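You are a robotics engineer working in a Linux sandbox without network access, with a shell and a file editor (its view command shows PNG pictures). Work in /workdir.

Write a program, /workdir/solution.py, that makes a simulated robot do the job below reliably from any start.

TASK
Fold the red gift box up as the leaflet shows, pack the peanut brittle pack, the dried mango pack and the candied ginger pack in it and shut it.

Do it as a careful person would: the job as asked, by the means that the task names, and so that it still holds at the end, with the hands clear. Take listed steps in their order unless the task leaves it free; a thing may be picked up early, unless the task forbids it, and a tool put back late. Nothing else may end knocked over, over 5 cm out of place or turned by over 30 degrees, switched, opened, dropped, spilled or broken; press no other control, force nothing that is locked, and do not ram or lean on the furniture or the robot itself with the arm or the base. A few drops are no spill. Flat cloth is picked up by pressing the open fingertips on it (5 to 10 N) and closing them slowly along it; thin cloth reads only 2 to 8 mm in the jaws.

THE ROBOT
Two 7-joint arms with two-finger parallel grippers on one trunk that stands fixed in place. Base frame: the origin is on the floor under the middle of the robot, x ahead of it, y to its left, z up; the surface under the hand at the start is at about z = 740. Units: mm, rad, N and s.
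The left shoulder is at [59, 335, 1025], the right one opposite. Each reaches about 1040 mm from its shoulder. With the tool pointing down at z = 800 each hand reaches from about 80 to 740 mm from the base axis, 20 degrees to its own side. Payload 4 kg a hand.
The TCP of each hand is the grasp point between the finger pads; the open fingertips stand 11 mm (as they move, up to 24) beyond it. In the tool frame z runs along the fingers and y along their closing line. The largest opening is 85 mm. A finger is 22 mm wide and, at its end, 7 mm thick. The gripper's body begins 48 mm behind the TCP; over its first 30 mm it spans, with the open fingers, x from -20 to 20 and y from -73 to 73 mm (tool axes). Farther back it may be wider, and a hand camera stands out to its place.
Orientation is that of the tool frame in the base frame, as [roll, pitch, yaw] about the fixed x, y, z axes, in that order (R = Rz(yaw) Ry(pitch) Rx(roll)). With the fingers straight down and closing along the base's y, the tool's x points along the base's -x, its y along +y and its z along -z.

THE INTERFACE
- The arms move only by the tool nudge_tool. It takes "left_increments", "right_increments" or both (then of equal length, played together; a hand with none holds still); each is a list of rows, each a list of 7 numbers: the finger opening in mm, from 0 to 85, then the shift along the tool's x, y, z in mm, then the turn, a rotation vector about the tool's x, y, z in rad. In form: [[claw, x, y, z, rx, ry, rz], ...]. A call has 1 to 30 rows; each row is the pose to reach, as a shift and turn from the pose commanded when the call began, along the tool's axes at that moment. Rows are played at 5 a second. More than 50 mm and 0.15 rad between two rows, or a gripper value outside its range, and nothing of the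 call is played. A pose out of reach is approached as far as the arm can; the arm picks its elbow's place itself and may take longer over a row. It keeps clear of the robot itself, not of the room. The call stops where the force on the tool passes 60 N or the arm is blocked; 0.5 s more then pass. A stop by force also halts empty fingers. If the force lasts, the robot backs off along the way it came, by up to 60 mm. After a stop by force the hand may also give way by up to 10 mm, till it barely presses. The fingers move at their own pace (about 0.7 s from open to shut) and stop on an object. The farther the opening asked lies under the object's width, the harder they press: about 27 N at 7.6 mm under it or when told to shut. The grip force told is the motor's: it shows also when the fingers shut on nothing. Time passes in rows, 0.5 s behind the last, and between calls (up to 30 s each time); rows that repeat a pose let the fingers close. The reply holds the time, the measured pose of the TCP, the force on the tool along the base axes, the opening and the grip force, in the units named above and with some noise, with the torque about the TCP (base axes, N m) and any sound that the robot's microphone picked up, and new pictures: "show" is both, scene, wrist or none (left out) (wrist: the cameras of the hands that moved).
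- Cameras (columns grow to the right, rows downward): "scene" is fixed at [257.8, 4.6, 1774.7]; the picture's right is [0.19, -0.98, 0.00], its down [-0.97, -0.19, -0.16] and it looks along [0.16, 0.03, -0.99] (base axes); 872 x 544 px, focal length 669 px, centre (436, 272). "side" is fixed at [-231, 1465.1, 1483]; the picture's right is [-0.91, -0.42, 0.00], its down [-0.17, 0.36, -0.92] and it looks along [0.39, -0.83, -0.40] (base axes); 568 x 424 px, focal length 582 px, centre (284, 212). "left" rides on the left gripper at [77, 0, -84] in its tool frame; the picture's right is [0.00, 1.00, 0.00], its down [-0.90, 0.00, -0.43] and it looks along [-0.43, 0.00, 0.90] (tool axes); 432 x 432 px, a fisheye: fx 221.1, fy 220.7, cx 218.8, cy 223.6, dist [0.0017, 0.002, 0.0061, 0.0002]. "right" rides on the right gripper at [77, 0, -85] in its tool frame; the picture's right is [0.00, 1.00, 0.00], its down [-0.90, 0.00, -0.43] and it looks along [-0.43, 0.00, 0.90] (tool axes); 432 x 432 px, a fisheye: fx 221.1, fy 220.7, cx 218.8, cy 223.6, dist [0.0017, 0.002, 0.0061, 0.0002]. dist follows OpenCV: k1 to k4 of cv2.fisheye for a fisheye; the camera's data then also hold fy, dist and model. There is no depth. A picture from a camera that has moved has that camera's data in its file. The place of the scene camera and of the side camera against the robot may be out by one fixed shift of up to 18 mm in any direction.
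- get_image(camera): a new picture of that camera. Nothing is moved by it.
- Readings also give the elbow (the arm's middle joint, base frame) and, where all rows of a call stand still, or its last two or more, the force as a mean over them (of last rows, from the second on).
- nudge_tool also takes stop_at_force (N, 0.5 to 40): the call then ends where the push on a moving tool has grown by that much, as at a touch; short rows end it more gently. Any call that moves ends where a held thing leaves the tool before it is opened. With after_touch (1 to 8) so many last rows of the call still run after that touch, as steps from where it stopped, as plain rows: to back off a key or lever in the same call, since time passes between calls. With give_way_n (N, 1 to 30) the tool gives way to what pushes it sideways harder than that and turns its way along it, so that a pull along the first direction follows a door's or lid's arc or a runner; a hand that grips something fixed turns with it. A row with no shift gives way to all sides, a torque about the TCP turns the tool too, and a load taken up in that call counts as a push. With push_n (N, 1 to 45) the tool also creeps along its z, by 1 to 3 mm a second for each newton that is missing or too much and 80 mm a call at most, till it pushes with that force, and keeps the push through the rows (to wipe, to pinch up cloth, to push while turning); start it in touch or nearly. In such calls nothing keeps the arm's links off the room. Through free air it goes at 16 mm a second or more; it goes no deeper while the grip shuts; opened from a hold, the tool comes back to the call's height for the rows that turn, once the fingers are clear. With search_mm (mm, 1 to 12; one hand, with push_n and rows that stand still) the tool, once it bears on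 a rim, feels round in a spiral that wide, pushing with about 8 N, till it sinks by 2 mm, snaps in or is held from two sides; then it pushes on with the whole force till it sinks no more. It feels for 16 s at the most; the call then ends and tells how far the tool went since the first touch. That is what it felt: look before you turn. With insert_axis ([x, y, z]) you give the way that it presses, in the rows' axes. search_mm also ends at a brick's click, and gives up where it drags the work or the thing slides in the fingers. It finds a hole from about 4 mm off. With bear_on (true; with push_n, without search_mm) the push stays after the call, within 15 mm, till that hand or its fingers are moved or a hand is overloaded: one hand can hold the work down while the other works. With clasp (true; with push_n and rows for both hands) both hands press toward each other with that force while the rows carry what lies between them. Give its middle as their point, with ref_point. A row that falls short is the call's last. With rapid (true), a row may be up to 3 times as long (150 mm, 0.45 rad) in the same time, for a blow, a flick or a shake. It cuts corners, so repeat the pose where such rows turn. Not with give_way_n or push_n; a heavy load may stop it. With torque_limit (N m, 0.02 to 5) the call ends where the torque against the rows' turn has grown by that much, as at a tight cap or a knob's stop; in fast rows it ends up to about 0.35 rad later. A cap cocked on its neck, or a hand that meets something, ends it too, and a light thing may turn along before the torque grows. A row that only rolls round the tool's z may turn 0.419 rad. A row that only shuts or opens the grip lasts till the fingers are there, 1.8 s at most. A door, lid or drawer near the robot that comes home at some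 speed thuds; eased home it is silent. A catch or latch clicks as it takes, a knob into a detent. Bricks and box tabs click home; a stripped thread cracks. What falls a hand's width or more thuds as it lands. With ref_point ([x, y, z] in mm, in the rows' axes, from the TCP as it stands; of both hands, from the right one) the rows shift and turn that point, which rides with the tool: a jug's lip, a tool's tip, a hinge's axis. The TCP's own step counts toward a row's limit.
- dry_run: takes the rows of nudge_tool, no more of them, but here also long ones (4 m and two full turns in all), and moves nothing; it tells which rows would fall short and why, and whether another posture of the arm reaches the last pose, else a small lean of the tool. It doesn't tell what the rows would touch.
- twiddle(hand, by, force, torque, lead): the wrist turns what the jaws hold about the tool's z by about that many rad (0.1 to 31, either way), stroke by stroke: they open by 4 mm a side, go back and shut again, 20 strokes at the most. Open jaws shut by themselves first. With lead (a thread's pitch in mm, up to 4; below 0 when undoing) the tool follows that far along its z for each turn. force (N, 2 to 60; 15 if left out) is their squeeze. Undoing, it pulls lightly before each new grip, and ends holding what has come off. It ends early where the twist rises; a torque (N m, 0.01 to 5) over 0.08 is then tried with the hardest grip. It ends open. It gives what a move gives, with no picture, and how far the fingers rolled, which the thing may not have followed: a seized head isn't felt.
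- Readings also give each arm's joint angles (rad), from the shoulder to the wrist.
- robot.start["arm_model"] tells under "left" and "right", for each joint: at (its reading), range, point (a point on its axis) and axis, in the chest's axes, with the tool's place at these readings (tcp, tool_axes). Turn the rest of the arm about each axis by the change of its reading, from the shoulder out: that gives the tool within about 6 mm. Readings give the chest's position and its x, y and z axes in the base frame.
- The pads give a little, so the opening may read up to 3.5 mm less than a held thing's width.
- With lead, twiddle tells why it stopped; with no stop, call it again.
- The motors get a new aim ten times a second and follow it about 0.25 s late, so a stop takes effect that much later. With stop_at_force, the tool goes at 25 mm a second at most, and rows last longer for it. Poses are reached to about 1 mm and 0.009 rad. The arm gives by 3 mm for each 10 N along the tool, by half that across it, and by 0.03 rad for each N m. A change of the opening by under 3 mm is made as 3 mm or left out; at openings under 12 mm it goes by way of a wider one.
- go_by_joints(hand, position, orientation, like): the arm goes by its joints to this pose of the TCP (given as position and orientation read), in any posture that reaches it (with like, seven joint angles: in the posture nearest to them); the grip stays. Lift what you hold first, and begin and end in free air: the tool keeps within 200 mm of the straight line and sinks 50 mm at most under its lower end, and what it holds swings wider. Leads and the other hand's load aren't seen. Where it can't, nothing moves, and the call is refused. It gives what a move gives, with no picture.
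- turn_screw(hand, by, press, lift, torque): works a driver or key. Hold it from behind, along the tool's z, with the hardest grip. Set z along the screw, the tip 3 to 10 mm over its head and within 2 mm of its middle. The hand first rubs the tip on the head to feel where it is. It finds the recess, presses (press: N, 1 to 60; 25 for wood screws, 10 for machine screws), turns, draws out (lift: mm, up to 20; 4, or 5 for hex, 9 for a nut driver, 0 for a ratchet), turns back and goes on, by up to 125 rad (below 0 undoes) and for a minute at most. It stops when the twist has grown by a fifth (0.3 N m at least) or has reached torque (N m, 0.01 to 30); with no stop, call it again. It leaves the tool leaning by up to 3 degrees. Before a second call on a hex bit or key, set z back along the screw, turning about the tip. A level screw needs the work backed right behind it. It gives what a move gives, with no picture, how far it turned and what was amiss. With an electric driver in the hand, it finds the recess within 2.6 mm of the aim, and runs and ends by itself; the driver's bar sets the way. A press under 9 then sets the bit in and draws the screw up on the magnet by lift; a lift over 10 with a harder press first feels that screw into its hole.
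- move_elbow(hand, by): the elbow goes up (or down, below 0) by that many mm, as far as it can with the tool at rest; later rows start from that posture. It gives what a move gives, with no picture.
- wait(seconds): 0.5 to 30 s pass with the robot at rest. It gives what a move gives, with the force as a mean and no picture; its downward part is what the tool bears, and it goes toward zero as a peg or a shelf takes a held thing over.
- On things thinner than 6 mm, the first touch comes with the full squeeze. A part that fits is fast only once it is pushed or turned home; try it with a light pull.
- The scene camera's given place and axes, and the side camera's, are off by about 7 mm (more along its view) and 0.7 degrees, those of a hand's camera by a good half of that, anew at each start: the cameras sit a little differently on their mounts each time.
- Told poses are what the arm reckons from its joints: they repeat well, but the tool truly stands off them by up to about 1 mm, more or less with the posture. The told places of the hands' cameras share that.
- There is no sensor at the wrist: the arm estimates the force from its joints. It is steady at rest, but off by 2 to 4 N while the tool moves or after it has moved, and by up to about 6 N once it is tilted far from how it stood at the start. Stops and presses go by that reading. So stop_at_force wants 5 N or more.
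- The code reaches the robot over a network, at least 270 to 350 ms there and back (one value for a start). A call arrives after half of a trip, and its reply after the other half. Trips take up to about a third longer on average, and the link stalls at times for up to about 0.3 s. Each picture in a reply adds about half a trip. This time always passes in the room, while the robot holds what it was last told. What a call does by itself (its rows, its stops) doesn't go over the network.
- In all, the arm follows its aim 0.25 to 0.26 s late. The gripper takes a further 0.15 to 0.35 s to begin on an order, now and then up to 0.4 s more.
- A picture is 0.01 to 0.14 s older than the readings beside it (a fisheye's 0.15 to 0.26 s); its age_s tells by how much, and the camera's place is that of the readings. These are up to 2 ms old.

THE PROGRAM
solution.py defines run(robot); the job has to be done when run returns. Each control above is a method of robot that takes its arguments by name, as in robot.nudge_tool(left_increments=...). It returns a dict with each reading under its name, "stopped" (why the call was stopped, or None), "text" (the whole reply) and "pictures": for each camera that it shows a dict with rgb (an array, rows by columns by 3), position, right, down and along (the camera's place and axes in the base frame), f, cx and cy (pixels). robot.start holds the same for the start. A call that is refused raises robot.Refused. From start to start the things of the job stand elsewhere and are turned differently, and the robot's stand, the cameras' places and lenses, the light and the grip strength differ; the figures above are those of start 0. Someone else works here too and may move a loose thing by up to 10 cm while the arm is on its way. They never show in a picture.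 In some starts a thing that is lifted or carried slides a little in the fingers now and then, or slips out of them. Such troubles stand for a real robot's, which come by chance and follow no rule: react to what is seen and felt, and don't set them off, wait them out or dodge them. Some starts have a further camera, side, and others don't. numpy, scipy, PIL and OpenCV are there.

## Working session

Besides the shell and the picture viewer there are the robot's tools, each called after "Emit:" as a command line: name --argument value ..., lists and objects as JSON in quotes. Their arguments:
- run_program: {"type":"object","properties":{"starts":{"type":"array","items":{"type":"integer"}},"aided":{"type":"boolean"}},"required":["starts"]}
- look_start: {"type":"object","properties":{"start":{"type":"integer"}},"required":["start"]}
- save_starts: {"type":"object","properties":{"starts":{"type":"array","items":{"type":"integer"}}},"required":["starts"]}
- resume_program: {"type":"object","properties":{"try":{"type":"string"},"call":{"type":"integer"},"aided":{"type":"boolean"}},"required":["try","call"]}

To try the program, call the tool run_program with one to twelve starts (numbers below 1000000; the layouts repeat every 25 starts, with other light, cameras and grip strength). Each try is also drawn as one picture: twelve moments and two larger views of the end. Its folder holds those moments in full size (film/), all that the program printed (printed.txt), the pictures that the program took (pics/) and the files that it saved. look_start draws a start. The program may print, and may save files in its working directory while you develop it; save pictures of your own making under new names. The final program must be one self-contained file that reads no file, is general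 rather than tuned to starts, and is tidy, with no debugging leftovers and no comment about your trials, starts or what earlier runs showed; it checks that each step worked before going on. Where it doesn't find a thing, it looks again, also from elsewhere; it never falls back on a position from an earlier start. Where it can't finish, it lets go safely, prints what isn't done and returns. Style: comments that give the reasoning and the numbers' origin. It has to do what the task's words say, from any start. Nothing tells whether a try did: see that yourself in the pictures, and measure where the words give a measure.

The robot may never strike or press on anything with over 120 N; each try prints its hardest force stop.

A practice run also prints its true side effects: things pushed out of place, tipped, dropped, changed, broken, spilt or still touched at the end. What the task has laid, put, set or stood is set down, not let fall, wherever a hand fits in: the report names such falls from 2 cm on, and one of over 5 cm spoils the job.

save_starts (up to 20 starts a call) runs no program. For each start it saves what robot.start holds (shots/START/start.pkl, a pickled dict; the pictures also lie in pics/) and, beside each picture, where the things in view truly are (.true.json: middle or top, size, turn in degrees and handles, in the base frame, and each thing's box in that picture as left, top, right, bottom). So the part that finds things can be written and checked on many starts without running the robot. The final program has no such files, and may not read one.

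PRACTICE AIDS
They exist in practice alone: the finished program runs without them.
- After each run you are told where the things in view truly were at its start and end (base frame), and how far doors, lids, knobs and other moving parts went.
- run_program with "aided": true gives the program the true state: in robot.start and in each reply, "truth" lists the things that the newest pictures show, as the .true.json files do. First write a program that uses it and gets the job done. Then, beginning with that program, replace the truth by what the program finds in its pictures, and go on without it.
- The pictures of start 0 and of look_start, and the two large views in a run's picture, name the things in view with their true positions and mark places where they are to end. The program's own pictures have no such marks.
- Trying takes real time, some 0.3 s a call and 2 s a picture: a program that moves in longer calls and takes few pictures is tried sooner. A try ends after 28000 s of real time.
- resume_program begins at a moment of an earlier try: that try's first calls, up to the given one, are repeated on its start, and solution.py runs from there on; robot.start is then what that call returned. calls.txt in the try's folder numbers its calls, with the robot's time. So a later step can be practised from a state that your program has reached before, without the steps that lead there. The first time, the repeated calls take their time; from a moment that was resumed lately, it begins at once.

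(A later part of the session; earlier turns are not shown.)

```bash
cd /workdir && cat src/h_pack.py src/d_packs.py
```

```text
class Packing(Folding):
    """Sets the packs side by side into the open box, with the right hand."""
    CARRY = 56                    # a carried pack's underside: just over the walls, so that it cannot fall far
    DEPTH = 14                    # how far down a pack's sides the fingertips go
    GRIP = 39                     # 3 under the pack's width holds it well and does not crush it

    def views_over(self, hand, spot):
        """Two views from 110 mm apart, which tell how high a pack lies."""
        views = []
        for side in (55, -55):
            self.arms.move(hand, [np.array([spot[0] - 77, spot[1] + side, 930, 0, 0, 0, 60])] * 2)
            views.append(self.arms.view(hand))
        return views

    def left_away(self):
        away = np.array([self.box.pose[0] - 80, self.box.pose[1] + 290, 930, 0, 0, 0, 60])
        if np.abs(self.arms.aim['left'] - away).max() > 5:
            self.arms.move('left', [away])

    def lies_well(self, pack):
        """Whether a pack lies flat and square in the box, clear of where the flap comes down."""
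        x, y, z = self.box.from_room(pack.top)
        return z < 32 and abs(wrap(pack.yaw - self.box.pose[2] - 90, 180)) < 10 and abs(x) < 70 and abs(y + 4) < 13

    def take_stock(self):
        """Returns the x of the packs that are in place, and the others with the views that show them."""
        arms, middle = self.arms, self.box.to_room((0, 0, 0))
        board = middle + [0, -470, 0] if self.board is None else self.board
        arms.lift_off(TABLE + 105)
        arms.move('right', [np.array([board[0] - 77, board[1] + 55, 930, 0, 0, 0, 60])])
        views = self.views_over('left', middle)
        self.look(views=views)
        inside = [pack for pack in find_packs(views) if np.abs(self.box.from_room(pack.top)[:2]).max() < 115]
        placed = sorted(self.box.from_room(pack.top)[0] for pack in inside if self.lies_well(pack))
        loose = [(pack, views) for pack in inside if not self.lies_well(pack)]
        if loose:                                     # it takes up room that another pack would need
            return placed, loose
        # A pack that has slipped lies somewhere between the board and the box.
        for spot in (board, (board + middle) / 2, board + [-60, -110, 0], board + [50, 0, 0]):
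            if len(placed + loose) >= 3:
                break
            self.left_away()
            views = self.views_over('right', spot)
            loose += [(pack, views) for pack in find_packs(views)
                      if (np.linalg.norm(pack.top - board) < 200 or self.table.clearance(pack.top) > 0)
                      and all(np.linalg.norm(pack.top - other.top) > 17 for other in inside + [p for p, _ in loose])]
        return placed, sorted(loose, key=lambda found: -found[0].score)[:3 - len(placed)]

    def make_place(self, placed):
        """The x for the next pack. The wings come down at 80 to 88 from the middle, so the packs should lie
        within 55 of it. The jaws need 18 beside a pack as they open; so the box is filled from one side,
        and the gap that the jaws have left is closed by a push."""
        if len(placed) == 2 and placed[1] - placed[0] > 106:
            return np.mean(placed)
        side = 1 if sum(placed) >= 0 else -1
        if placed:
            last, wanted = min(side * x for x in placed), (46, 9)[len(placed) - 1]
            if last < wanted - 5:
                def finger(x, z):                     # at the height of a pack's top its back is 14 from its middle
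                    return self.at((side * (x - 14), -4, z), 90 * self.box.mirror, (side * 6, 0))

                behind = max(last - Pack.WIDTH / 2 - 6, -60)
                self.arms.move('left', [finger(behind, 110), finger(behind, 34), finger(behind, 34)])
                self.arms.move('left', [finger(behind, 10)], stop_at_force=10)
                end = finger(wanted - Pack.WIDTH / 2, 10)
                self.arms.move('left', [end, end, finger(wanted - 30, 12), finger(wanted - 30, 110)], step=12)
        return side * (46, -14, -53)[len(placed)]

    def grip_pose(self, top, heading, lean, opening, roll=0):
        """The pose that holds a pack by its long sides. The hand leans along the pack; roll tips the pack
        itself about its length, toward the box frame's x."""
        axes = turn(self.box.axes[:, 0] @ [[0, 1, 0], [-1, 0, 0], [0, 0, 0]], roll)
        return tip_pose(top - axes @ [0, 0, self.DEPTH], heading, along(heading) * lean + self.box.axes[:2, 0] * roll, opening)

    def choose_grip(self, pack, x):
        """Headings at the pack and in the box, and the lean, with which the arm reaches both."""
        def merit(grip):
            start, end, lean = grip
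            wrists = [top + 320 * np.r_[along(heading) * sin(lean), cos(lean)] + [0, 0, rise]
                      for top, heading in ((pack.top, start), (self.box.to_room((x, 0, 23)), end)) for rise in (0, 60)]
            return min(spare_reach('right', np.array(wrists)).min(), 35) - abs(lean) / 3 - abs(end - start) / 90

        def headings(yaw):                            # the right wrist rolls from -140 to 210
            return [h for h in wrap(yaw, 180) + np.array([-180, 0, 180]) if -125 < h < 150]

        return max(((start, end, lean) for start in headings(pack.yaw) for end in headings(self.box.pose[2] + 90)
                    for lean in (0, 12, -12, 22, -22)), key=merit)

    def holds_pack(self):
        return self.GRIP + 0.5 < self.arms.reply['right_opening'] < Pack.WIDTH + 2.5

    def pick(self, pack, views, heading, lean):
        """Takes a last look from right above, then grips the pack. Returns it as it was seen then."""
        arms = self.arms
        above = self.grip_pose(pack.top + [0, 0, 70], heading, lean, 56)
        arms.move('right', [raised(above, 60), above, above])
        seen = pack.refitted([*views, arms.view('right')])
        if seen.score < 0.6 or np.linalg.norm(seen.top - pack.top) > 14:
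            raise Upset('the pack is not where it was seen')
        heading += wrap(seen.yaw - heading, 180)
        arms.move('right', [self.grip_pose(seen.top + [0, 0, 25], heading, lean, 56)] * 2, step=25)
        arms.move('right', [self.grip_pose(seen.top, heading, lean, 56)], stop_at_force=10)
        arms.move('right', [self.grip_pose(seen.top, heading, lean, self.GRIP)] * 5)
        if not self.holds_pack():
            raise Upset('the pack is not in the fingers')
        return seen, heading

    def carry(self, pack, start, x, end, lean):
        """Straight to the box, over the flap and the wings, which are lower than the walls, and down into it."""
        arms, height, yaw = self.arms, self.CARRY + Pack.HEIGHT, self.box.pose[2]
        # Next to a side the hand leans inward, or its knuckle would meet the wall.
        roll = -np.sign(x) * np.clip(abs(x) - 41, 0, 12)
        first = np.r_[pack.top[:2], max(TABLE + height, pack.top[2] + 25)]
        last = self.box.to_room((x, -4, height + abs(roll) / 3))
        way = [self.grip_pose(first + (last - first) * part, start + (end - start) * part, lean, self.GRIP, roll * part ** 2)
               for part in np.linspace(0, 1, 9)]
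        arms.move('right', way[:1], step=15, carrying=True)
        arms.move('right', way[1:] + way[-1:], step=40, carrying=True)
        if not self.holds_pack():
            raise Upset('the pack has slipped out')
        # The pack may have slid in the fingers on the way, and the box may have been moved.
        views = [arms.view(hand) for hand in HANDS]
        seen = Pack(last, end, [roll * np.sign(self.box.axes[:2, 0] @ along(end - 90)), 0]).fitted(views[1:])
        slid = np.clip((seen.top - last)[:2] @ along(end), -25, 25) * (seen.score > 0.55)
        dbg('slid %.2f' % seen.score, seen.top - last, seen.tilt)  # DEV
        self.look(views=views)
        end += self.box.pose[2] - yaw

        def over(z):
            return self.grip_pose(self.box.to_room((x, -4, z)) - np.r_[slid * along(end), 0], end, lean, self.GRIP, roll)

        arms.move('right', [over(last[2] - TABLE)], carrying=True)
        try:
            arms.move('right', [over(2 * SKIN + Pack.HEIGHT + 21 * sin(abs(roll)) + 1)], carrying=True, stop_at_force=8)
        except Upset as upset:                        # it has touched down early, or slipped
            print(f'setting a pack down: {upset}')
        pose = arms.aim['right']
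        let_go = np.r_[pose[:6], 47]
        out = let_go - np.r_[attitude(pose[3], pose[4:6])[:, 2] * 65, 0, 0, 0, 0]
        arms.move('right', [let_go] * 5 + [out], step=15)

    def pack(self):
        for _ in range(10):
            try:
                placed, loose = self.take_stock()
                dbg('placed', np.array(placed), [(self.box.from_room(p.top).round(), round(p.score, 2)) for p, _ in loose])  # DEV
                if len(placed) >= 3:
                    print('placed', np.array(placed))  # DEV
                    return
                if not loose:
                    raise Upset('no pack was found')
                # A pack that lies on top of another goes first. Else they are taken as the task names them:
                # the peanut brittle lies farthest from the ginger, which has the palest wrapper.
                palest = max((pack for pack, _ in loose), key=lambda pack: pack.paleness)
                pack, views = max(loose, key=lambda found: (found[0].top[2] > TABLE + 38,
                                                            np.linalg.norm(found[0].top - palest.top)))
                x = self.make_place(placed)
                self.left_away()
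                start, end, lean = self.choose_grip(pack, x)
                pack, start = self.pick(pack, views, start, lean)
                self.carry(pack, start, x, end, lean)
            except Upset as upset:
                print(f'packing: {upset}')
                self.put_down()
        raise Failed('packing')

    def put_down(self):
        """After an upset: whatever the right hand holds is lowered till it touches, and let go."""
        arms = self.arms
        pose = np.r_[arms.measured('right')[:6], arms.aim['right'][6]]
        if pose[6] == self.GRIP:
            if self.holds_pack():
                try:
                    arms.move('right', [raised(pose, TABLE + 26 - pose[2])], carrying=True, stop_at_force=8)
                except Upset:
                    pass
            arms.move('right', [np.r_[arms.aim['right'][:6], 52]] * 4)

def grid(xs, ys, z):
    return np.stack([*np.meshgrid(xs, ys, indexing='ij'), np.full((len(xs), len(ys)), z)], -1)


class TableMap:
    """How far each spot of the table is from its edges and from the things that stand on it."""
    CELL, XS, YS = 3, np.arange(100, 900, 3), np.arange(-700, 900, 3)

    def __init__(self, views, blank):
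        cells = grid(self.XS, self.YS, TABLE)
        green = np.any([view.sample(view.green, cells) > 0.5 for view in views], axis=0).astype(np.uint8)
        under = np.zeros_like(green)
        for face in blank.to_room(folded(blank.angles)):
            cv2.fillConvexPoly(under, self.index(face)[:, ::-1].copy(), 1)
        under = cv2.dilate(under, np.ones((5, 5)))
        _, parts = cv2.connectedComponents(cv2.morphologyEx(green | under, cv2.MORPH_OPEN, np.ones((5, 5))))
        free = parts == parts[tuple(self.index(blank.pose))]
        # The blank may overhang the near edge, so that edge is continued straight from where it shows.
        first = free.argmax(0)
        shows = free.any(0) & (under[first, np.arange(len(first))] == 0)
        line = least_squares(lambda p: np.polyval(p, self.YS[shows]) - self.XS[first[shows]],
                             [0, np.median(self.XS[first[shows]])], loss='cauchy', f_scale=3).x
        self.yaw = -np.degrees(np.arctan(line[0]))
        free &= cells[..., 0] > np.polyval(line, cells[..., 1]) - self.CELL / 2
        free = cv2.morphologyEx(free.astype(np.uint8), cv2.MORPH_CLOSE, np.ones((3, 3)))
        self.left_end = np.median([self.YS[np.nonzero(row)[0][-1]] for row in free if row.any()])
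        inward, outward = (cv2.distanceTransform(m, cv2.DIST_L2, 5) for m in (free, 1 - free))
        self.room = (inward - outward) * self.CELL

    def index(self, points):
        cell = np.round((points[..., :2] - [self.XS[0], self.YS[0]]) / self.CELL).astype(np.int32)
        return np.clip(cell, 0, [len(self.XS) - 1, len(self.YS) - 1]).astype(np.int32)

    def clearance(self, points):
        cell = self.index(points)
        return self.room[cell[..., 0], cell[..., 1]]


def within(values, half):
    """1 inside +-half and 0 outside, with an edge about as soft as the pictures' edges."""
    return np.clip((half - np.abs(values)) / 2.5 + 0.5, 0, 1)


class Pack:
    """A pack, known by its white label. top: the middle of its top face; axes: length, width, up."""
    LENGTH, WIDTH, HEIGHT = 105, 42, 20
    FACE = grid(np.arange(-58, 58.1, 2), np.arange(-26, 26.1, 1), 0)

    def __init__(self, top, yaw, tilt=(0, 0)):
        self.top, self.yaw, self.tilt = np.array(top, float), yaw, np.array(tilt, float)
        self.score = self.paleness = 0

    @property
    def axes(self):
        return turn(UP, self.yaw) @ turn([*self.tilt, 0], 1)

    @classmethod
    def parts(cls, points, eye=np.array([0, 0, 1e6])):
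        """Which points of the top's plane show wrapper (sides too), label (55 long) and its two red stripes."""
        wrapper = 0
        for depth in np.linspace(0, cls.HEIGHT, 5):
            hit = points + (points - eye) * depth / eye[2]
            wrapper = np.maximum(wrapper, within(hit[..., 0], cls.LENGTH / 2) * within(hit[..., 1], cls.WIDTH / 2))
        label = within(points[..., 0], 27.5) * within(points[..., 1], cls.WIDTH / 2)
        return wrapper, label, label * within(np.abs(points[..., 1]) - 17.3, 1.6)

    def explain(self, view):
        """The colours of ground, wrapper, label and stripes that match the view best, and what they leave over."""
        axes = self.axes
        seen = view.sample(view.rgb, self.FACE @ axes.T + self.top).reshape(-1, 3)
        parts = [part.ravel() for part in self.parts(self.FACE, (view.picture['position'] - self.top) @ axes)]
        parts = np.array([np.ones(len(seen)), *parts]).T
        steps = np.linalg.lstsq(parts, seen, rcond=None)[0]
        grain = 6 * np.sqrt(seen.size)                # so that a plain area counts as unexplained
        left_over = np.r_[(seen - parts @ steps).ravel(), grain]
        return steps.cumsum(0), left_over / np.hypot(np.linalg.norm(seen - seen.mean(0)), grain)

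    def misfit(self, views):
        return np.concatenate([self.explain(view)[1] for view in views])

    def fitted(self, views):
        """A copy that matches the views best. Its score is the correlation, or 0 if the colours are wrong."""
        def moved(change):
            change = change - 10                      # counting from 10 gives the solver a scale
            return Pack(self.top + change[:3], self.yaw + change[3], self.tilt + change[4:])

        def residuals(change):
            # Most packs lie flat, so a tilt has to be borne out by the pictures.
            return np.r_[moved(change).misfit(views), 0.015 * moved(change).tilt]

        pack = moved(least_squares(residuals, np.full(6, 10.0), diff_step=0.04, ftol=1e-3, max_nfev=25).x)
        ground, wrapper, label, stripes = np.log(np.maximum(pack.explain(views[-1])[0], 0) + 8)
        white = np.ptp(label) < 0.45 and label[0] > label[1] - 0.11 and label[2] > ground[2] + 0.15
        yellow = wrapper[0] - wrapper[2] > label[0] - label[2] and wrapper[0] > label[0] - 0.6
        striped = stripes[0] - stripes[1] > label[0] - label[1] + 0.04 and stripes[0] > label[0] - 0.6
        if white and yellow and striped:
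            pack.score = np.sqrt(max(1 - (pack.misfit(views) ** 2).sum() / len(views), 0))
        pack.paleness = wrapper[1] - label[1]
        return pack

    def refitted(self, views):
        """A stripe can be matched to the wrong edge, which spoils the height. So the fit is begun anew along
        the last view's line of sight: on the table, on the board (8 thick) and on another pack."""
        sight = self.top - views[-1].picture['position']
        guesses = [Pack(self.top + sight * (TABLE + z - self.top[2]) / sight[2], self.yaw) for z in (22, 28, 45)]
        return max((guess.fitted(views) for guess in [self, *guesses]), key=lambda pack: pack.score)


def find_packs(views):
    """All packs that the last view shows; the other views serve to tell how high they lie."""
    view, cell = views[-1], 2.0
    below = on_plane(view, np.array([[0, -0.2, 0.98]]), TABLE)[0]
    span = min(1.3 * (view.picture['position'][2] - TABLE), 360)
    cells = grid(*(np.arange(c - span, c + span, cell) for c in below[:2]), TABLE + 26)
    plan = view.sample(view.rgb[..., 2], cells)       # the labels stand out most in blue
    patch = grid(*[np.arange(-56, 57, cell)] * 2, 0)
    yaws, scores = np.arange(-90, 90, 7.5), []
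    for yaw in yaws:
        points = patch @ turn(UP, yaw)
        mask = ((np.abs(points[..., 0]) < 50) & (np.abs(points[..., 1]) < 28)).astype(np.float32)
        wanted = np.tensordot([0.45, 0.55, -0.45], Pack.parts(points), 1).astype(np.float32)
        wanted = mask * (wanted - wanted[mask > 0].mean())
        mean, square, product = (cv2.filter2D(image, -1, kernel / mask.sum()) for image, kernel in
                                 ((plan, mask), (plan ** 2, mask), (plan, wanted / wanted[mask > 0].std())))
        scores.append(product / np.sqrt(np.maximum(square - mean ** 2, 0) + 100))     # 100: ignore plain areas
    best, which, packs = np.max(scores, axis=0), np.argmax(scores, axis=0), []
    for _ in range(8):
        at = np.unravel_index(best.argmax(), best.shape)
        if best[at] < 0.45:
            break
        best[np.linalg.norm(cells - cells[at], axis=2) < 30] = 0
        # Along the line of sight the pack may lie on the table, on the board or on another pack.
        sight, yaw = cells[at] - view.picture['position'], yaws[which[at]]
        guesses = [Pack(cells[at] + sight * rise / sight[2] + turn(UP, yaw) @ [shift, 0, 0], yaw)
                   for rise in range(-6, 37, 6) for shift in (-20, 0, 20)]
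        pack = min(guesses, key=lambda guess: (guess.misfit(views) ** 2).sum()).fitted(views)
        if pack.score > 0.45:
            pack = pack.refitted(views)
        if pack.score > 0.6 and 10 < pack.top[2] - TABLE < 90:
            packs.append(pack)
    kept = []
    for pack in sorted(packs, key=lambda pack: -pack.score):
        if not any((np.abs((pack.top - other.top) @ other.axes) < [70, 32, 16]).all() for other in kept):
            kept.append(pack)                         # two packs cannot take up the same room
    return kept


def find_board(*views):
    """The middle of the packs as they lie together on their board, or None. Look-alikes stand alone."""
    packs = find_packs(views)
    groups = [[other for other in packs if np.linalg.norm(other.top - pack.top) < 175
               and abs(wrap(other.yaw - pack.yaw, 180)) < 25] for pack in packs]
    group = max(groups, key=lambda group: sum(pack.score for pack in group), default=[])
    return np.mean([pack.top for pack in group], axis=0) if len(group) > 1 else None
```

```bash
cd /workdir && cat src/c_vision.py; cat scratch/build.sh
```

```text
# ---------------------------------------------------------------------------- seeing
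class View:
    """A hand camera's picture, sorted into red card and green table."""

    def __init__(self, picture, mount):
        self.picture, self.mount = picture, mount      # mount: the camera's error, shared by its views
        self.rgb = picture['rgb'].astype(np.float32)
        # The cameras darken the darks; with 60 added, colour ratios are about the same in light and shade.
        r, g, b = np.moveaxis(cv2.GaussianBlur(self.rgb, (0, 0), 0.7) + 60, 2, 0)
        warm, blue = np.log(r / g), np.log(b / g)
        # The card has warm 0.45 to 0.85 and blue -0.2 to 0; the limits on blue shut out pink and orange things.
        self.red = (warm > 0.35) & (blue > -0.27) & (blue < 0.03)
        self.green = (warm < -0.06) & (blue < -0.03)
        if self.green.any():      # under a colour cast grey things pass too, but most of it is table
            self.green &= np.hypot(warm - np.median(warm[self.green]), blue - np.median(blue[self.green])) < 0.08
        # The card's cut edges are brown.
        self.card = (cv2.dilate(self.red.astype(np.uint8), np.ones((13, 13))) > 0) & (warm > 0.05) & (blue < 0.03)
        self.edge = self.rays(self.edge_pixels(r - g))
        self.inside, self.outside = (self.rays(self.samples(mask)) for mask in (self.red, self.green))

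    def edge_pixels(self, signal):
        """Where card meets table: halfway between the two colours as they are close by."""
        middle, both = 0, True
        for mask in (self.card, self.green):
            core = cv2.erode(mask.astype(np.float32), np.ones((3, 3)))
            weight = cv2.blur(core, (9, 9))
            middle = middle + cv2.blur(signal * core, (9, 9)) / np.maximum(weight, 1e-3) / 2
            both = both & (weight > 0.1)
        level = np.where(both, signal - middle, np.nan)
        found = []
        for step, a, b in (((1, 0), level[:, :-1], level[:, 1:]), ((0, 1), level[:-1], level[1:])):
            v, u = np.nonzero(a * b < 0)
            found.append(np.c_[u, v] + np.outer(a[v, u] / (a[v, u] - b[v, u]), step))
        found = np.concatenate(found)
        return found[::len(found) // 400 + 1]

    @staticmethod
    def samples(mask, step=12):
        v, u = np.nonzero(cv2.erode(mask.astype(np.uint8), np.ones((7, 7)))[::step, ::step])
        return np.c_[u, v] * float(step)

    def distort(self, angle):
        return angle * np.polyval([*self.picture['dist'][::-1], 1], angle ** 2)

    def rays(self, pixels):
        p = self.picture
        xy = (pixels - [p['cx'], p['cy']]) / [p['f'], p['fy']]
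        radius, table = np.linalg.norm(xy, axis=1) + 1e-9, np.linspace(0, 1.6, 400)
        angle = np.interp(radius, self.distort(table), table)
        return np.c_[xy * (np.sin(angle) / radius)[:, None], np.cos(angle)]

    def to_camera(self, points):
        p = self.picture
        told = (points - p['position']) @ np.array([p['right'], p['down'], p['along']]).T
        return (told - self.mount[:3]) @ turn(self.mount[3:], 1)

    def pixels(self, points):
        p, c = self.picture, self.to_camera(points)
        radius = np.hypot(c[..., 0], c[..., 1]) + 1e-9
        scale = self.distort(np.arctan2(radius, c[..., 2])) / radius
        return c[..., :2] * scale[..., None] * [p['f'], p['fy']] + [p['cx'], p['cy']]

    def sample(self, image, points):
        """What image (as large as the picture) holds at a grid of points in the room."""
        return cv2.remap(image.astype(np.float32), self.pixels(points).astype(np.float32), None, cv2.INTER_LINEAR)

    def off_outline(self, faces, rays):
        """How many pixels each ray passes outside (+) or inside (-) the outline of these faces."""
        corners = self.to_camera(faces)
        normals = np.cross(corners, np.roll(corners, -1, axis=1))
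        normals /= np.linalg.norm(normals, axis=2, keepdims=True) + 1e-9
        normals *= -np.sign((normals[:, :1] * corners.mean(1, keepdims=True)).sum(2, keepdims=True))
        return (normals @ rays.T).max(1).min(0) * self.picture['f']

    def misfit(self, faces):
        """Edges must lie on the outline, red inside it and green outside."""
        off = self.off_outline(faces, np.concatenate([self.edge, self.inside, self.outside]))
        edge, red, green = np.split(off, np.cumsum([len(self.edge), len(self.inside)]))
        return np.r_[edge, np.maximum(red, 0), np.minimum(green, 0)]


class Box:
    """Where the box stands and how far each crease is bent."""

    def __init__(self, x, y, yaw, mirror=1, angles=None):
        # The blank is symmetric, so one with its lid to the left is taken as the mirror image.
        self.pose, self.mirror = np.array([x, y, yaw], float), mirror
        self.angles = dict(angles or dict.fromkeys(CREASES, 0.0))

    def copy(self):
        return Box(*self.pose, self.mirror, self.angles)

    @property
    def axes(self):
        return turn(UP, self.pose[2]) * [1, self.mirror, 1]

    def to_room(self, points):
        return np.asarray(points, float) @ self.axes.T + [*self.pose[:2], TABLE]

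    def from_room(self, points):
        return (np.asarray(points, float) - [*self.pose[:2], TABLE]) @ self.axes

    def misfit(self, views):
        faces = self.to_room(folded(self.angles))
        return np.concatenate([view.misfit(faces) for view in views])

    def cost(self, views):
        """Mean misfit, of which a wholly wrong sample gives 1."""
        return np.minimum(self.misfit(views) ** 2 / 9, 1).mean()

    def fitted(self, views, creases=(), mounts=(), scales=(8, 2, 0.7)):
        """A copy moved to match the views. The named creases and the given camera mounts are fitted too."""
        box = self.copy()
        first = np.concatenate([self.pose, [self.angles[c] for c in creases], np.zeros(6 * len(mounts))])
        # How far each value may be off beforehand; it only matters for what the views leave open.
        spread = np.concatenate([[5, 5, 3], [8] * len(creases), [1.5, 1.5, 1.5, 0.15, 0.15, 0.15] * len(mounts)])

        def residuals(change, scale):
            values = first + change * spread
            box.pose = values[:3]
            box.angles.update(zip(creases, values[3:]))
            for mount, error in zip(mounts, values[3 + len(creases):].reshape(-1, 6)):
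                mount[:] = error
            off = box.misfit(views)
            # Cauchy weights: stray red (the leaflet's drawings) and stray edges count for little.
            return np.r_[np.sign(off) * scale * np.sqrt(np.log1p((off / scale) ** 2)), change - 1]

        first, change = first - spread, np.ones(len(first))      # counting from 1 gives the solver a scale
        for scale in scales:
            change = least_squares(residuals, change, args=(scale,), method='lm', ftol=1e-3, diff_step=1e-3).x
        residuals(change, 1)
        return box


def on_plane(view, rays, height):
    """Where rays meet a level plane; those that point upward are left out."""
    origin = view.to_camera(np.zeros(3))
    axes = view.to_camera(np.eye(3)) - origin
    eye, directions = -axes @ origin, rays @ axes.T
    directions = directions[directions[:, 2] < -0.2]
    return eye + directions * ((height - eye[2]) / directions[:, 2:])


def search_box(views, guesses):
    """The best fit to be had from these guesses, each laid over the red that the views show."""
    seen = np.concatenate([on_plane(view, view.edge, TABLE) for view in views])
    if len(seen) < 50:
        return None
    tries = []
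    for guess in guesses:
        box = guess.copy()
        box.pose[:2] += seen[:, :2].mean(0) - box.to_room(folded(box.angles)).mean((0, 1))[:2]
        tries.append(box.fitted(views, scales=(20, 5)))
    return min(tries, key=lambda box: box.cost(views)).fitted(views)

#!/bin/bash
# usage: build.sh final | build.sh dev [until] [run step]
cd /workdir
if [ "$1" = final ]; then cat src/*.py | grep -v "# DEV$" > solution.py
else R=None; [ -n "$3" ] && R="('$3','$4')"; { cat src/*.py; echo "UNTIL='$2'; RESUME=$R"; cat dev/wrap.py; } > solution.py; fi
python3 -c "import ast;ast.parse(open('solution.py').read())" && wc -l solution.py
```

```bash
cd /workdir && cat dev/wrap.py; cat scratch/mock.py; ls scratch runs | head -150; grep -n "def raise_back_wall" -A 32 runs/036_start0/solution.py
```

```text
# ================= dev wrapper =================
import builtins, os, pickle, time, traceback
np.set_printoptions(precision=1, suppress=True, linewidth=170)
def print(*a,**k):
    a=[re.sub('; the commanded.*|np.float64|array','',str(q)) for q in a]
    with open('log.txt','a') as f: builtins.print(*a,file=f,**k)
def dbg(*a):
    with open('dbg.txt','a') as f: builtins.print(*a,file=f)
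SHORT={'far':'F','near':'N','side':'s','front':'f','back':'b','ear':'e','wall':'w','lid':'L','wing':'wg','flap':'fl','top':'t','inner':'i'}
def short(n): return ''.join(SHORT.get(w,w) for w in n.split())
class Spy:
    def __init__(s,robot):
        s.r=robot; s.start=robot.start; s.Refused=robot.Refused; s.n=0; s.fresh={}; s.pics=[]; s.looks=[]; s.elbow=(0,''); s.clock=robot.start['clock']
    def __getattr__(s,name):
        f=getattr(s.r,name)
        def g(**k):
            r=f(**k); s.n+=1; s.clock=r.get('clock',s.clock)
            if r.get('pictures'):
                for t in r.get('truth',[]) or []: s.fresh[t['name'].replace('red gift box ','')]=t
                for c,p in r['pictures'].items(): s.pics.append(dict(n=s.n,cam=c,pic={**p,'rgb':cv2.imencode('.png',p['rgb'])[1]},truth=r.get('truth')))
            extra=[l for l in r['text'].split('\n') if l.startswith('heard') or 'out of reach' in l or 'leant' in l]
            who=[q.name for q in traceback.extract_stack() if q.name not in ('g','go','move','act','<lambda>')][-1]
            if 'left_elbow' in r: s.elbow=max(s.elbow,(r['left_elbow'][1],who))
            if extra: print('  TEXT c%d'%s.n,who,re.sub('approached as far as the arm can: row \\d+ |\\(1 is at the shoulder\\)','',' | '.join(extra))[:110])
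            if r.get('stopped'): print('  STOP c%d'%s.n,who,r['stopped'][15:75])
            return r
        return g
def true_state(job):
    T=job.arms.robot.fresh; m=job.box.mirror; ang={}
    for k,t in T.items():
        if 'now' in t:
            n=k.replace('lid wing','wing').replace('lid flap','flap').replace('left','far' if m>0 else 'near').replace('right','near' if m>0 else 'far')
            ang[n]=t['now']
    pts=[]
    for n,p in (('left side',(91.5*m,0)),('right side',(-91.5*m,0)),('front wall',(0,74.1)),('back wall',(0,-74.1))):
        if n in T and 'pivot' in T[n]: pts.append((p,job.box.from_room(T[n]['pivot'])[:2]))
    e=None
    if len(pts)>=3:
        A=np.array([p[0] for p in pts],float); Bq=np.array([p[1] for p in pts],float); a=A-A.mean(0); q=Bq-Bq.mean(0)
        e=np.r_[Bq.mean(0)-A.mean(0),np.degrees(np.arctan2((a[:,0]*q[:,1]-a[:,1]*q[:,0]).sum(),(a*q).sum()))]
    elif 'red gift box' in T: e=job.box.from_room(T['red gift box']['centre'])[:2]
    return e,ang
_look=Workplace.look
def look(s,*o,**k):
    spy=s.arms.robot; V=k.get('views')
    if not V: spy.fresh={}; V=[s.arms.view(h) for h in HANDS]
    before=s.box.copy(); spy.looks.append(dict(n=spy.n,pose=before.pose,mirror=before.mirror,angles=before.angles,outcomes=o))
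    try: moved=_look(s,*o,views=V)
    except Upset: print('  LOOK FAILED c%d'%spy.n); raise
    e,ang=true_state(s); said=s.__dict__.setdefault('said',{}); out=[]
    for n in CREASES:
        a=s.box.angles[n]; t=ang.get(n)
        if abs(a-said.get(n,(0,0))[0])>6 or (t is not None and abs(t-said.get(n,(0,0))[1])>4):
            said[n]=(a,a if t is None else t); out.append('%s=%.0f'%(short(n),a)+('' if t is None else '/%.0f'%t))
    c=s.box.cost(V); line=' c%d t%.0f cost%.2f mv%.0f'%(spy.n,spy.clock,c,moved)+('' if e is None else ' e'+','.join('%.1f'%v for v in e))+' '+' '.join(out)
    dbg(line)
    if o or c>0.12 or moved>5 or (e is not None and np.abs(e).max()>2.5): print(line)
    return moved
Workplace.look=look
def peek(s,tag,hand=None):
    spy=s.arms.robot; spy.fresh={}
    for h in HANDS: spy.get_image(camera=h)
    e,ang=true_state(s); said=s.__dict__.setdefault('peeked',{}); out=[]
    for n,t in ang.items():
        if abs(t-said.get(n,0))>1.5: said[n]=t; out.append('%s=%.0f'%(short(n),t))
    print('  .',tag,'c%d'%spy.n,'e',e,'tilt',spy.fresh.get('red gift box',{}).get('tilt'),*[('F',(s.arms.force(h)@s.box.axes).round().astype(int).tolist(),s.lag(h).round().astype(int).tolist()) for h in ([hand] if hand else (s.front,s.back))],' '.join(out))
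Workplace.peek=peek
def checkpoint(job,name):
    spy=job.arms.robot
    st={k:v for k,v in job.__dict__.items() if k not in ('arms','box','table')}
    pickle.dump(dict(n=spy.n,st=st,box=job.box and (job.box.pose,job.box.mirror,job.box.angles),table=job.table and job.table.__dict__,aim=job.arms.aim,mounts=job.arms.mounts),open('ck_%s.pkl'%name,'wb'))
    with open('cks.txt','a') as f: builtins.print(name,spy.n,'t%.0f'%spy.clock,file=f)
_slide=Workplace.slide
def slide(s,change): print(' slide',s.box.pose,change,'slack %.0f'%s.slack(s.box.pose[None,:2],s.box.pose[2])[0]); _slide(s,change)
Workplace.slide=slide
def jump(job,run,call):
    """state after the look that ended at this call of that run"""
    no=re.search(r'start(\d+)',os.getcwd()).group(1); D=pickle.load(open('/workdir/runs/%s_start%s/data.pkl'%(run,no),'rb'))
    L=[l for l in D['looks'] if l['n']>call][0]; job.box=Box(*L['pose'],L['mirror'],L['angles']); job.arms.robot.n=call
    for h in HANDS: job.arms.aim[h][3]=job.box.pose[2]; job.arms.aim[h]=job.arms.measured(h); job.arms.aim[h][6]=0
def run(robot):
    spy=Spy(robot); job=Job(spy); steps=job.steps(); names=[f.__name__ for f in steps]; k=0
    if RESUME:
        no=re.search(r'start(\d+)',os.getcwd()).group(1)
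        d=pickle.load(open('/workdir/runs/%s_start%s/ck_%s.pkl'%(RESUME[0],no,RESUME[1]),'rb')); k=names.index(RESUME[1])
        job.__dict__.update(d['st']); job.box=Box(*d['box'][0],d['box'][1],d['box'][2]); job.table=TableMap.__new__(TableMap); job.table.__dict__.update(d['table'])
        job.arms.aim,job.arms.mounts,spy.n=d['aim'],d['mounts'],d['n']
        job.table.__dict__.setdefault('left_end',790)
    try:
        if 'experiment' in globals(): k=names.index(experiment(job))
        for f in steps[k:]:
            checkpoint(job,f.__name__)
            if f.__name__==UNTIL: break
            f()
            if f.__name__=='survey': print('box',job.box.pose,job.box.mirror,'board',job.board,'e',true_state(job)[0],'slack %.0f'%job.slack(job.box.pose[None,:2],job.box.pose[2])[0])
        else: print('DONE')
    except Exception as ex:
        print('FAILED',repr(ex)[:200]) if isinstance(ex,(Failed,Upset)) else print(traceback.format_exc()[-700:])
    print('end c%d t%.0f'%(spy.n,spy.clock),'elbow',spy.elbow,'end',job.table and job.table.left_end)
    pickle.dump(dict(pics=spy.pics,mounts=job.arms.mounts,looks=getattr(spy,'looks',[])),open('data.pkl','wb'))
"""kinematic stand-in: catches Python errors and row-limit violations"""
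import sys,os,pickle,numpy as np
os.makedirs('/tmp/mock_start2',exist_ok=True); os.chdir('/tmp/mock_start2')
for f in ('log.txt','dbg.txt'):
    if os.path.exists(f): os.remove(f)
G={}; exec(compile(open('/workdir/solution.py').read().replace("RESUME=(","RESUME=None and ("),'solution.py','exec'),G); Rot=G['Rotation']
S=int(sys.argv[1]) if len(sys.argv)>1 else 2
D=pickle.load(open(f'/workdir/runs/031_start{S}/data.pkl','rb')); pics=[d for d in D if d['cam']!='scene']
class R:
    class Refused(Exception): pass
    def __init__(s):
        s.p={'left':np.array([480,250,1020.]),'right':np.array([520,-140,1020.])}; s.R={h:G['attitude'](180,(0,0)) for h in s.p}; s.w={h:85 for h in s.p}; s.t=0; s.k=0; s.start=s.reply(); s.worst={}
    def reply(s,**k):
        r=dict(stopped=None,text='heard: click, click',clock=s.t,**k)
        for h in s.p: r.update({h+'_position':s.p[h].tolist(),h+'_orientation':Rot.from_matrix(s.R[h]).as_euler('xyz').tolist(),h+'_opening':42 if s.w[h]==39 else max(s.w[h],3),h+'_contact_force':[0,0,0],h+'_grasp_force':10})
        return r
    def nudge_tool(s,**k):
        n=[len(k[h+'_increments']) for h in s.p if h+'_increments' in k]; assert len(set(n))==1 and 1<=n[0]<=30,n
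        for h in s.p:
            last=np.zeros(7); rows=k.get(h+'_increments')
            if not rows: continue
            for r in map(np.array,rows):
                assert 0<=r[0]<=85 and np.linalg.norm(r[1:4]-last[1:4])<=50 and (Rot.from_rotvec(last[4:]).inv()*Rot.from_rotvec(r[4:])).magnitude()<=0.15,(r,last); last=r
                w=s.p[h]+s.R[h]@r[1:4]-309*(s.R[h]@Rot.from_rotvec(r[4:]).as_matrix())[:,2]; sp=G['spare_reach'](h,w)
                if sp<0:
                    f=sys._getframe(); st=[]
                    while f: st.append(f.f_code.co_name); f=f.f_back
                    key=(h,*[x for x in st if x not in("nudge_tool","g","go","move","step","act")][:3],tuple((w/100).round().astype(int).tolist())); s.worst[key]=min(s.worst.get(key,0),round(sp))
            s.p[h]=s.p[h]+s.R[h]@last[1:4]; s.R[h]=s.R[h]@Rot.from_rotvec(last[4:]).as_matrix(); s.w[h]=last[0]
        s.t+=n[0]/5+0.9; return s.reply()
    def go_by_joints(s,hand,position,orientation,like): s.p[hand]=np.array(position); s.R[hand]=Rot.from_euler('xyz',orientation).as_matrix(); s.t+=6; return s.reply()
    def wait(s,seconds): s.t+=seconds; return s.reply()
    def get_image(s,camera): s.k+=1; s.t+=0.5; return s.reply(pictures={camera:pics[min(s.k-1,8)]['pic']})
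def look(s,*o,views=None):
    if o: s.box.angles.update(o[0])
    return 0
G['_look']=look; G['Workplace'].lag=lambda s,h:np.array([0,0,9.])
if '_slide' not in G: G['Workplace'].look=look
W=G['Packing']; real=G['find_packs']; state=dict(done=0,k=0); over=W.views_over; carry=W.carry
def views_over(s,h,spot): state['job']=s; state['h']=h; return over(s,h,spot)
def carry2(s,*a): carry(s,*a); state['done']+=1
def find(views):
    if 'job' not in state: return real(views)
    j=state['job']; P=G['Pack']; T=[t for t in pics[8]['truth'] if 'pack' in t['name']]
    out=[P(j.box.to_room((x,-4,23)),j.box.pose[2]+90) for x in ([],[46],[46,-14],[49,7,-53])[state['done']]] if state['h']=='left' else [P(np.add(t['centre'],[0,0,10]),t['yaw']) for t in T[state['done']:]]
    for p in out: p.score=0.9
    G['Pack'].fitted=lambda s,v:(setattr(s,'score',0.9),s)[1]
    return out
W.views_over=views_over; W.carry=carry2; G['find_packs']=find
r=R(); G['run'](r)
if os.path.exists('log.txt'): print(''.join(l for l in open('log.txt') if not l.startswith((' c','slid','  TEXT','  .'))))
print('t',r.t,r.worst)
runs:
003_start0
004_start0
005_start0
006_start0
006_start25
006_start50
007_start0
008_start0
008_start100
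008_start125
008_start25
008_start50
008_start75
009_start25
010_start25
010_start6
011_start3
012_start28
012_start3
012_start53
013_start28
013_start3
014_start3
015_start3
016_start3
017_start3
018_start3
019_start3
020_start3
021_start3
022_start3
023_start3
024_start3
025_start3
026_start3
027_start3
028_start3
029_start3
030_start3
031_start0
031_start1
031_start12
031_start13
031_start2
031_start20
031_start21
031_start4
031_start5
031_start9
032_start2
032_start3
032_start5
033_start2
033_start3
033_start5
034_start2
034_start3
034_start5
035_start3
036_start0
036_start13
036_start2
036_start20
036_start21
036_start22
037_start13
037_start16
037_start18
037_start2
037_start21
037_start4
037_start5
037_start9
038_start2

scratch:
a.png
build.sh
cal.pkl
cam.py
evlook.py
evpack.py
last.sh
lay.py
m.png
masks.py
mock.py
mont.py
ov.py
pics.py
pk.py
relook.py
sub.py
top.py
v1.py
v2.py
v3.py
v4.py
v5.py
v6.py
1127:    def raise_back_wall(self, _):
1128-        """Pushed from behind, the lid would bend at its own crease first and its wings would meet the
1129-        ears. So the back wall's crease is broken beforehand, by pulling the lid up taut by its flap."""
1130-        arms, hand = self.arms, self.back
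1131-
1132-        def grip(wall, lean, opening=0, up=14, pull=0):
1133-            return self.at((0, *(on_lid(wall, 0, 137.9 + pull) + up * along(90 - lean))), 0, (0, lean), opening)
1134-
1135-        rest = self.box.angles['back wall'] + 0.74 * self.box.angles['lid']     # as seen from the lower crease
1136-        lean = np.clip(rest + self.box.angles['flap'] - 90, -40, 10)
1137-        self.hold(self.front, (0, -15), [grip(rest, lean, 40, 120), grip(rest, lean, 40, 70)], height=23, force=12)
1138-        arms.move(hand, [grip(rest, lean, 40), *[grip(rest, lean)] * 5], step=25)
1139-        if arms.reply[hand + '_opening'] < 1.5:
1140-            raise Upset('the flap is not in the fingers')
1141-        arms.move(hand, [grip(wall, -5, pull=2) for wall in np.linspace(rest, 88, 15)], step=25)
1142-        self.peek('lifted', hand)  # DEV
1143-        arms.wait(5)
1144-        # That has bent the flap straight, so on the way down the hand tips over and folds it to 130 again.
1145-        arms.move(hand, [grip(wall, np.interp(wall, [10, 70], [50, -5])) for wall in np.linspace(84, 10, 14)], step=25)
1146-        self.peek('refolded', hand)  # DEV
1147-        arms.wait(3)
1148-        arms.move(hand, [grip(wall, lean) for wall, lean in ((12, 30), (14, 12), (15, -2))]
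1149-                  + [grip(15, -2, opening) for opening in (8, 8, 15, 15, 30, 30, 60, 60)] + [grip(15, -2, 60, 80)])
1150-
1151-    def shut_lid(self, attempt):
1152-        """The back finger pushes the lid over. The front finger first keeps the box from sliding, then guides
1153-        the flap in behind the inner wall."""
1154-        arms = self.arms
1155-
1156-        def pusher(y, z, lean=55):                    # side on, so that its knuckles stay off the table
1157-            return self.at((0, y, z), 90, (0, -lean))
1158-
1159-        def push(wall, lid, radius, lean=55):         # the fingers are 22 wide, and the arm gives by about 5
```

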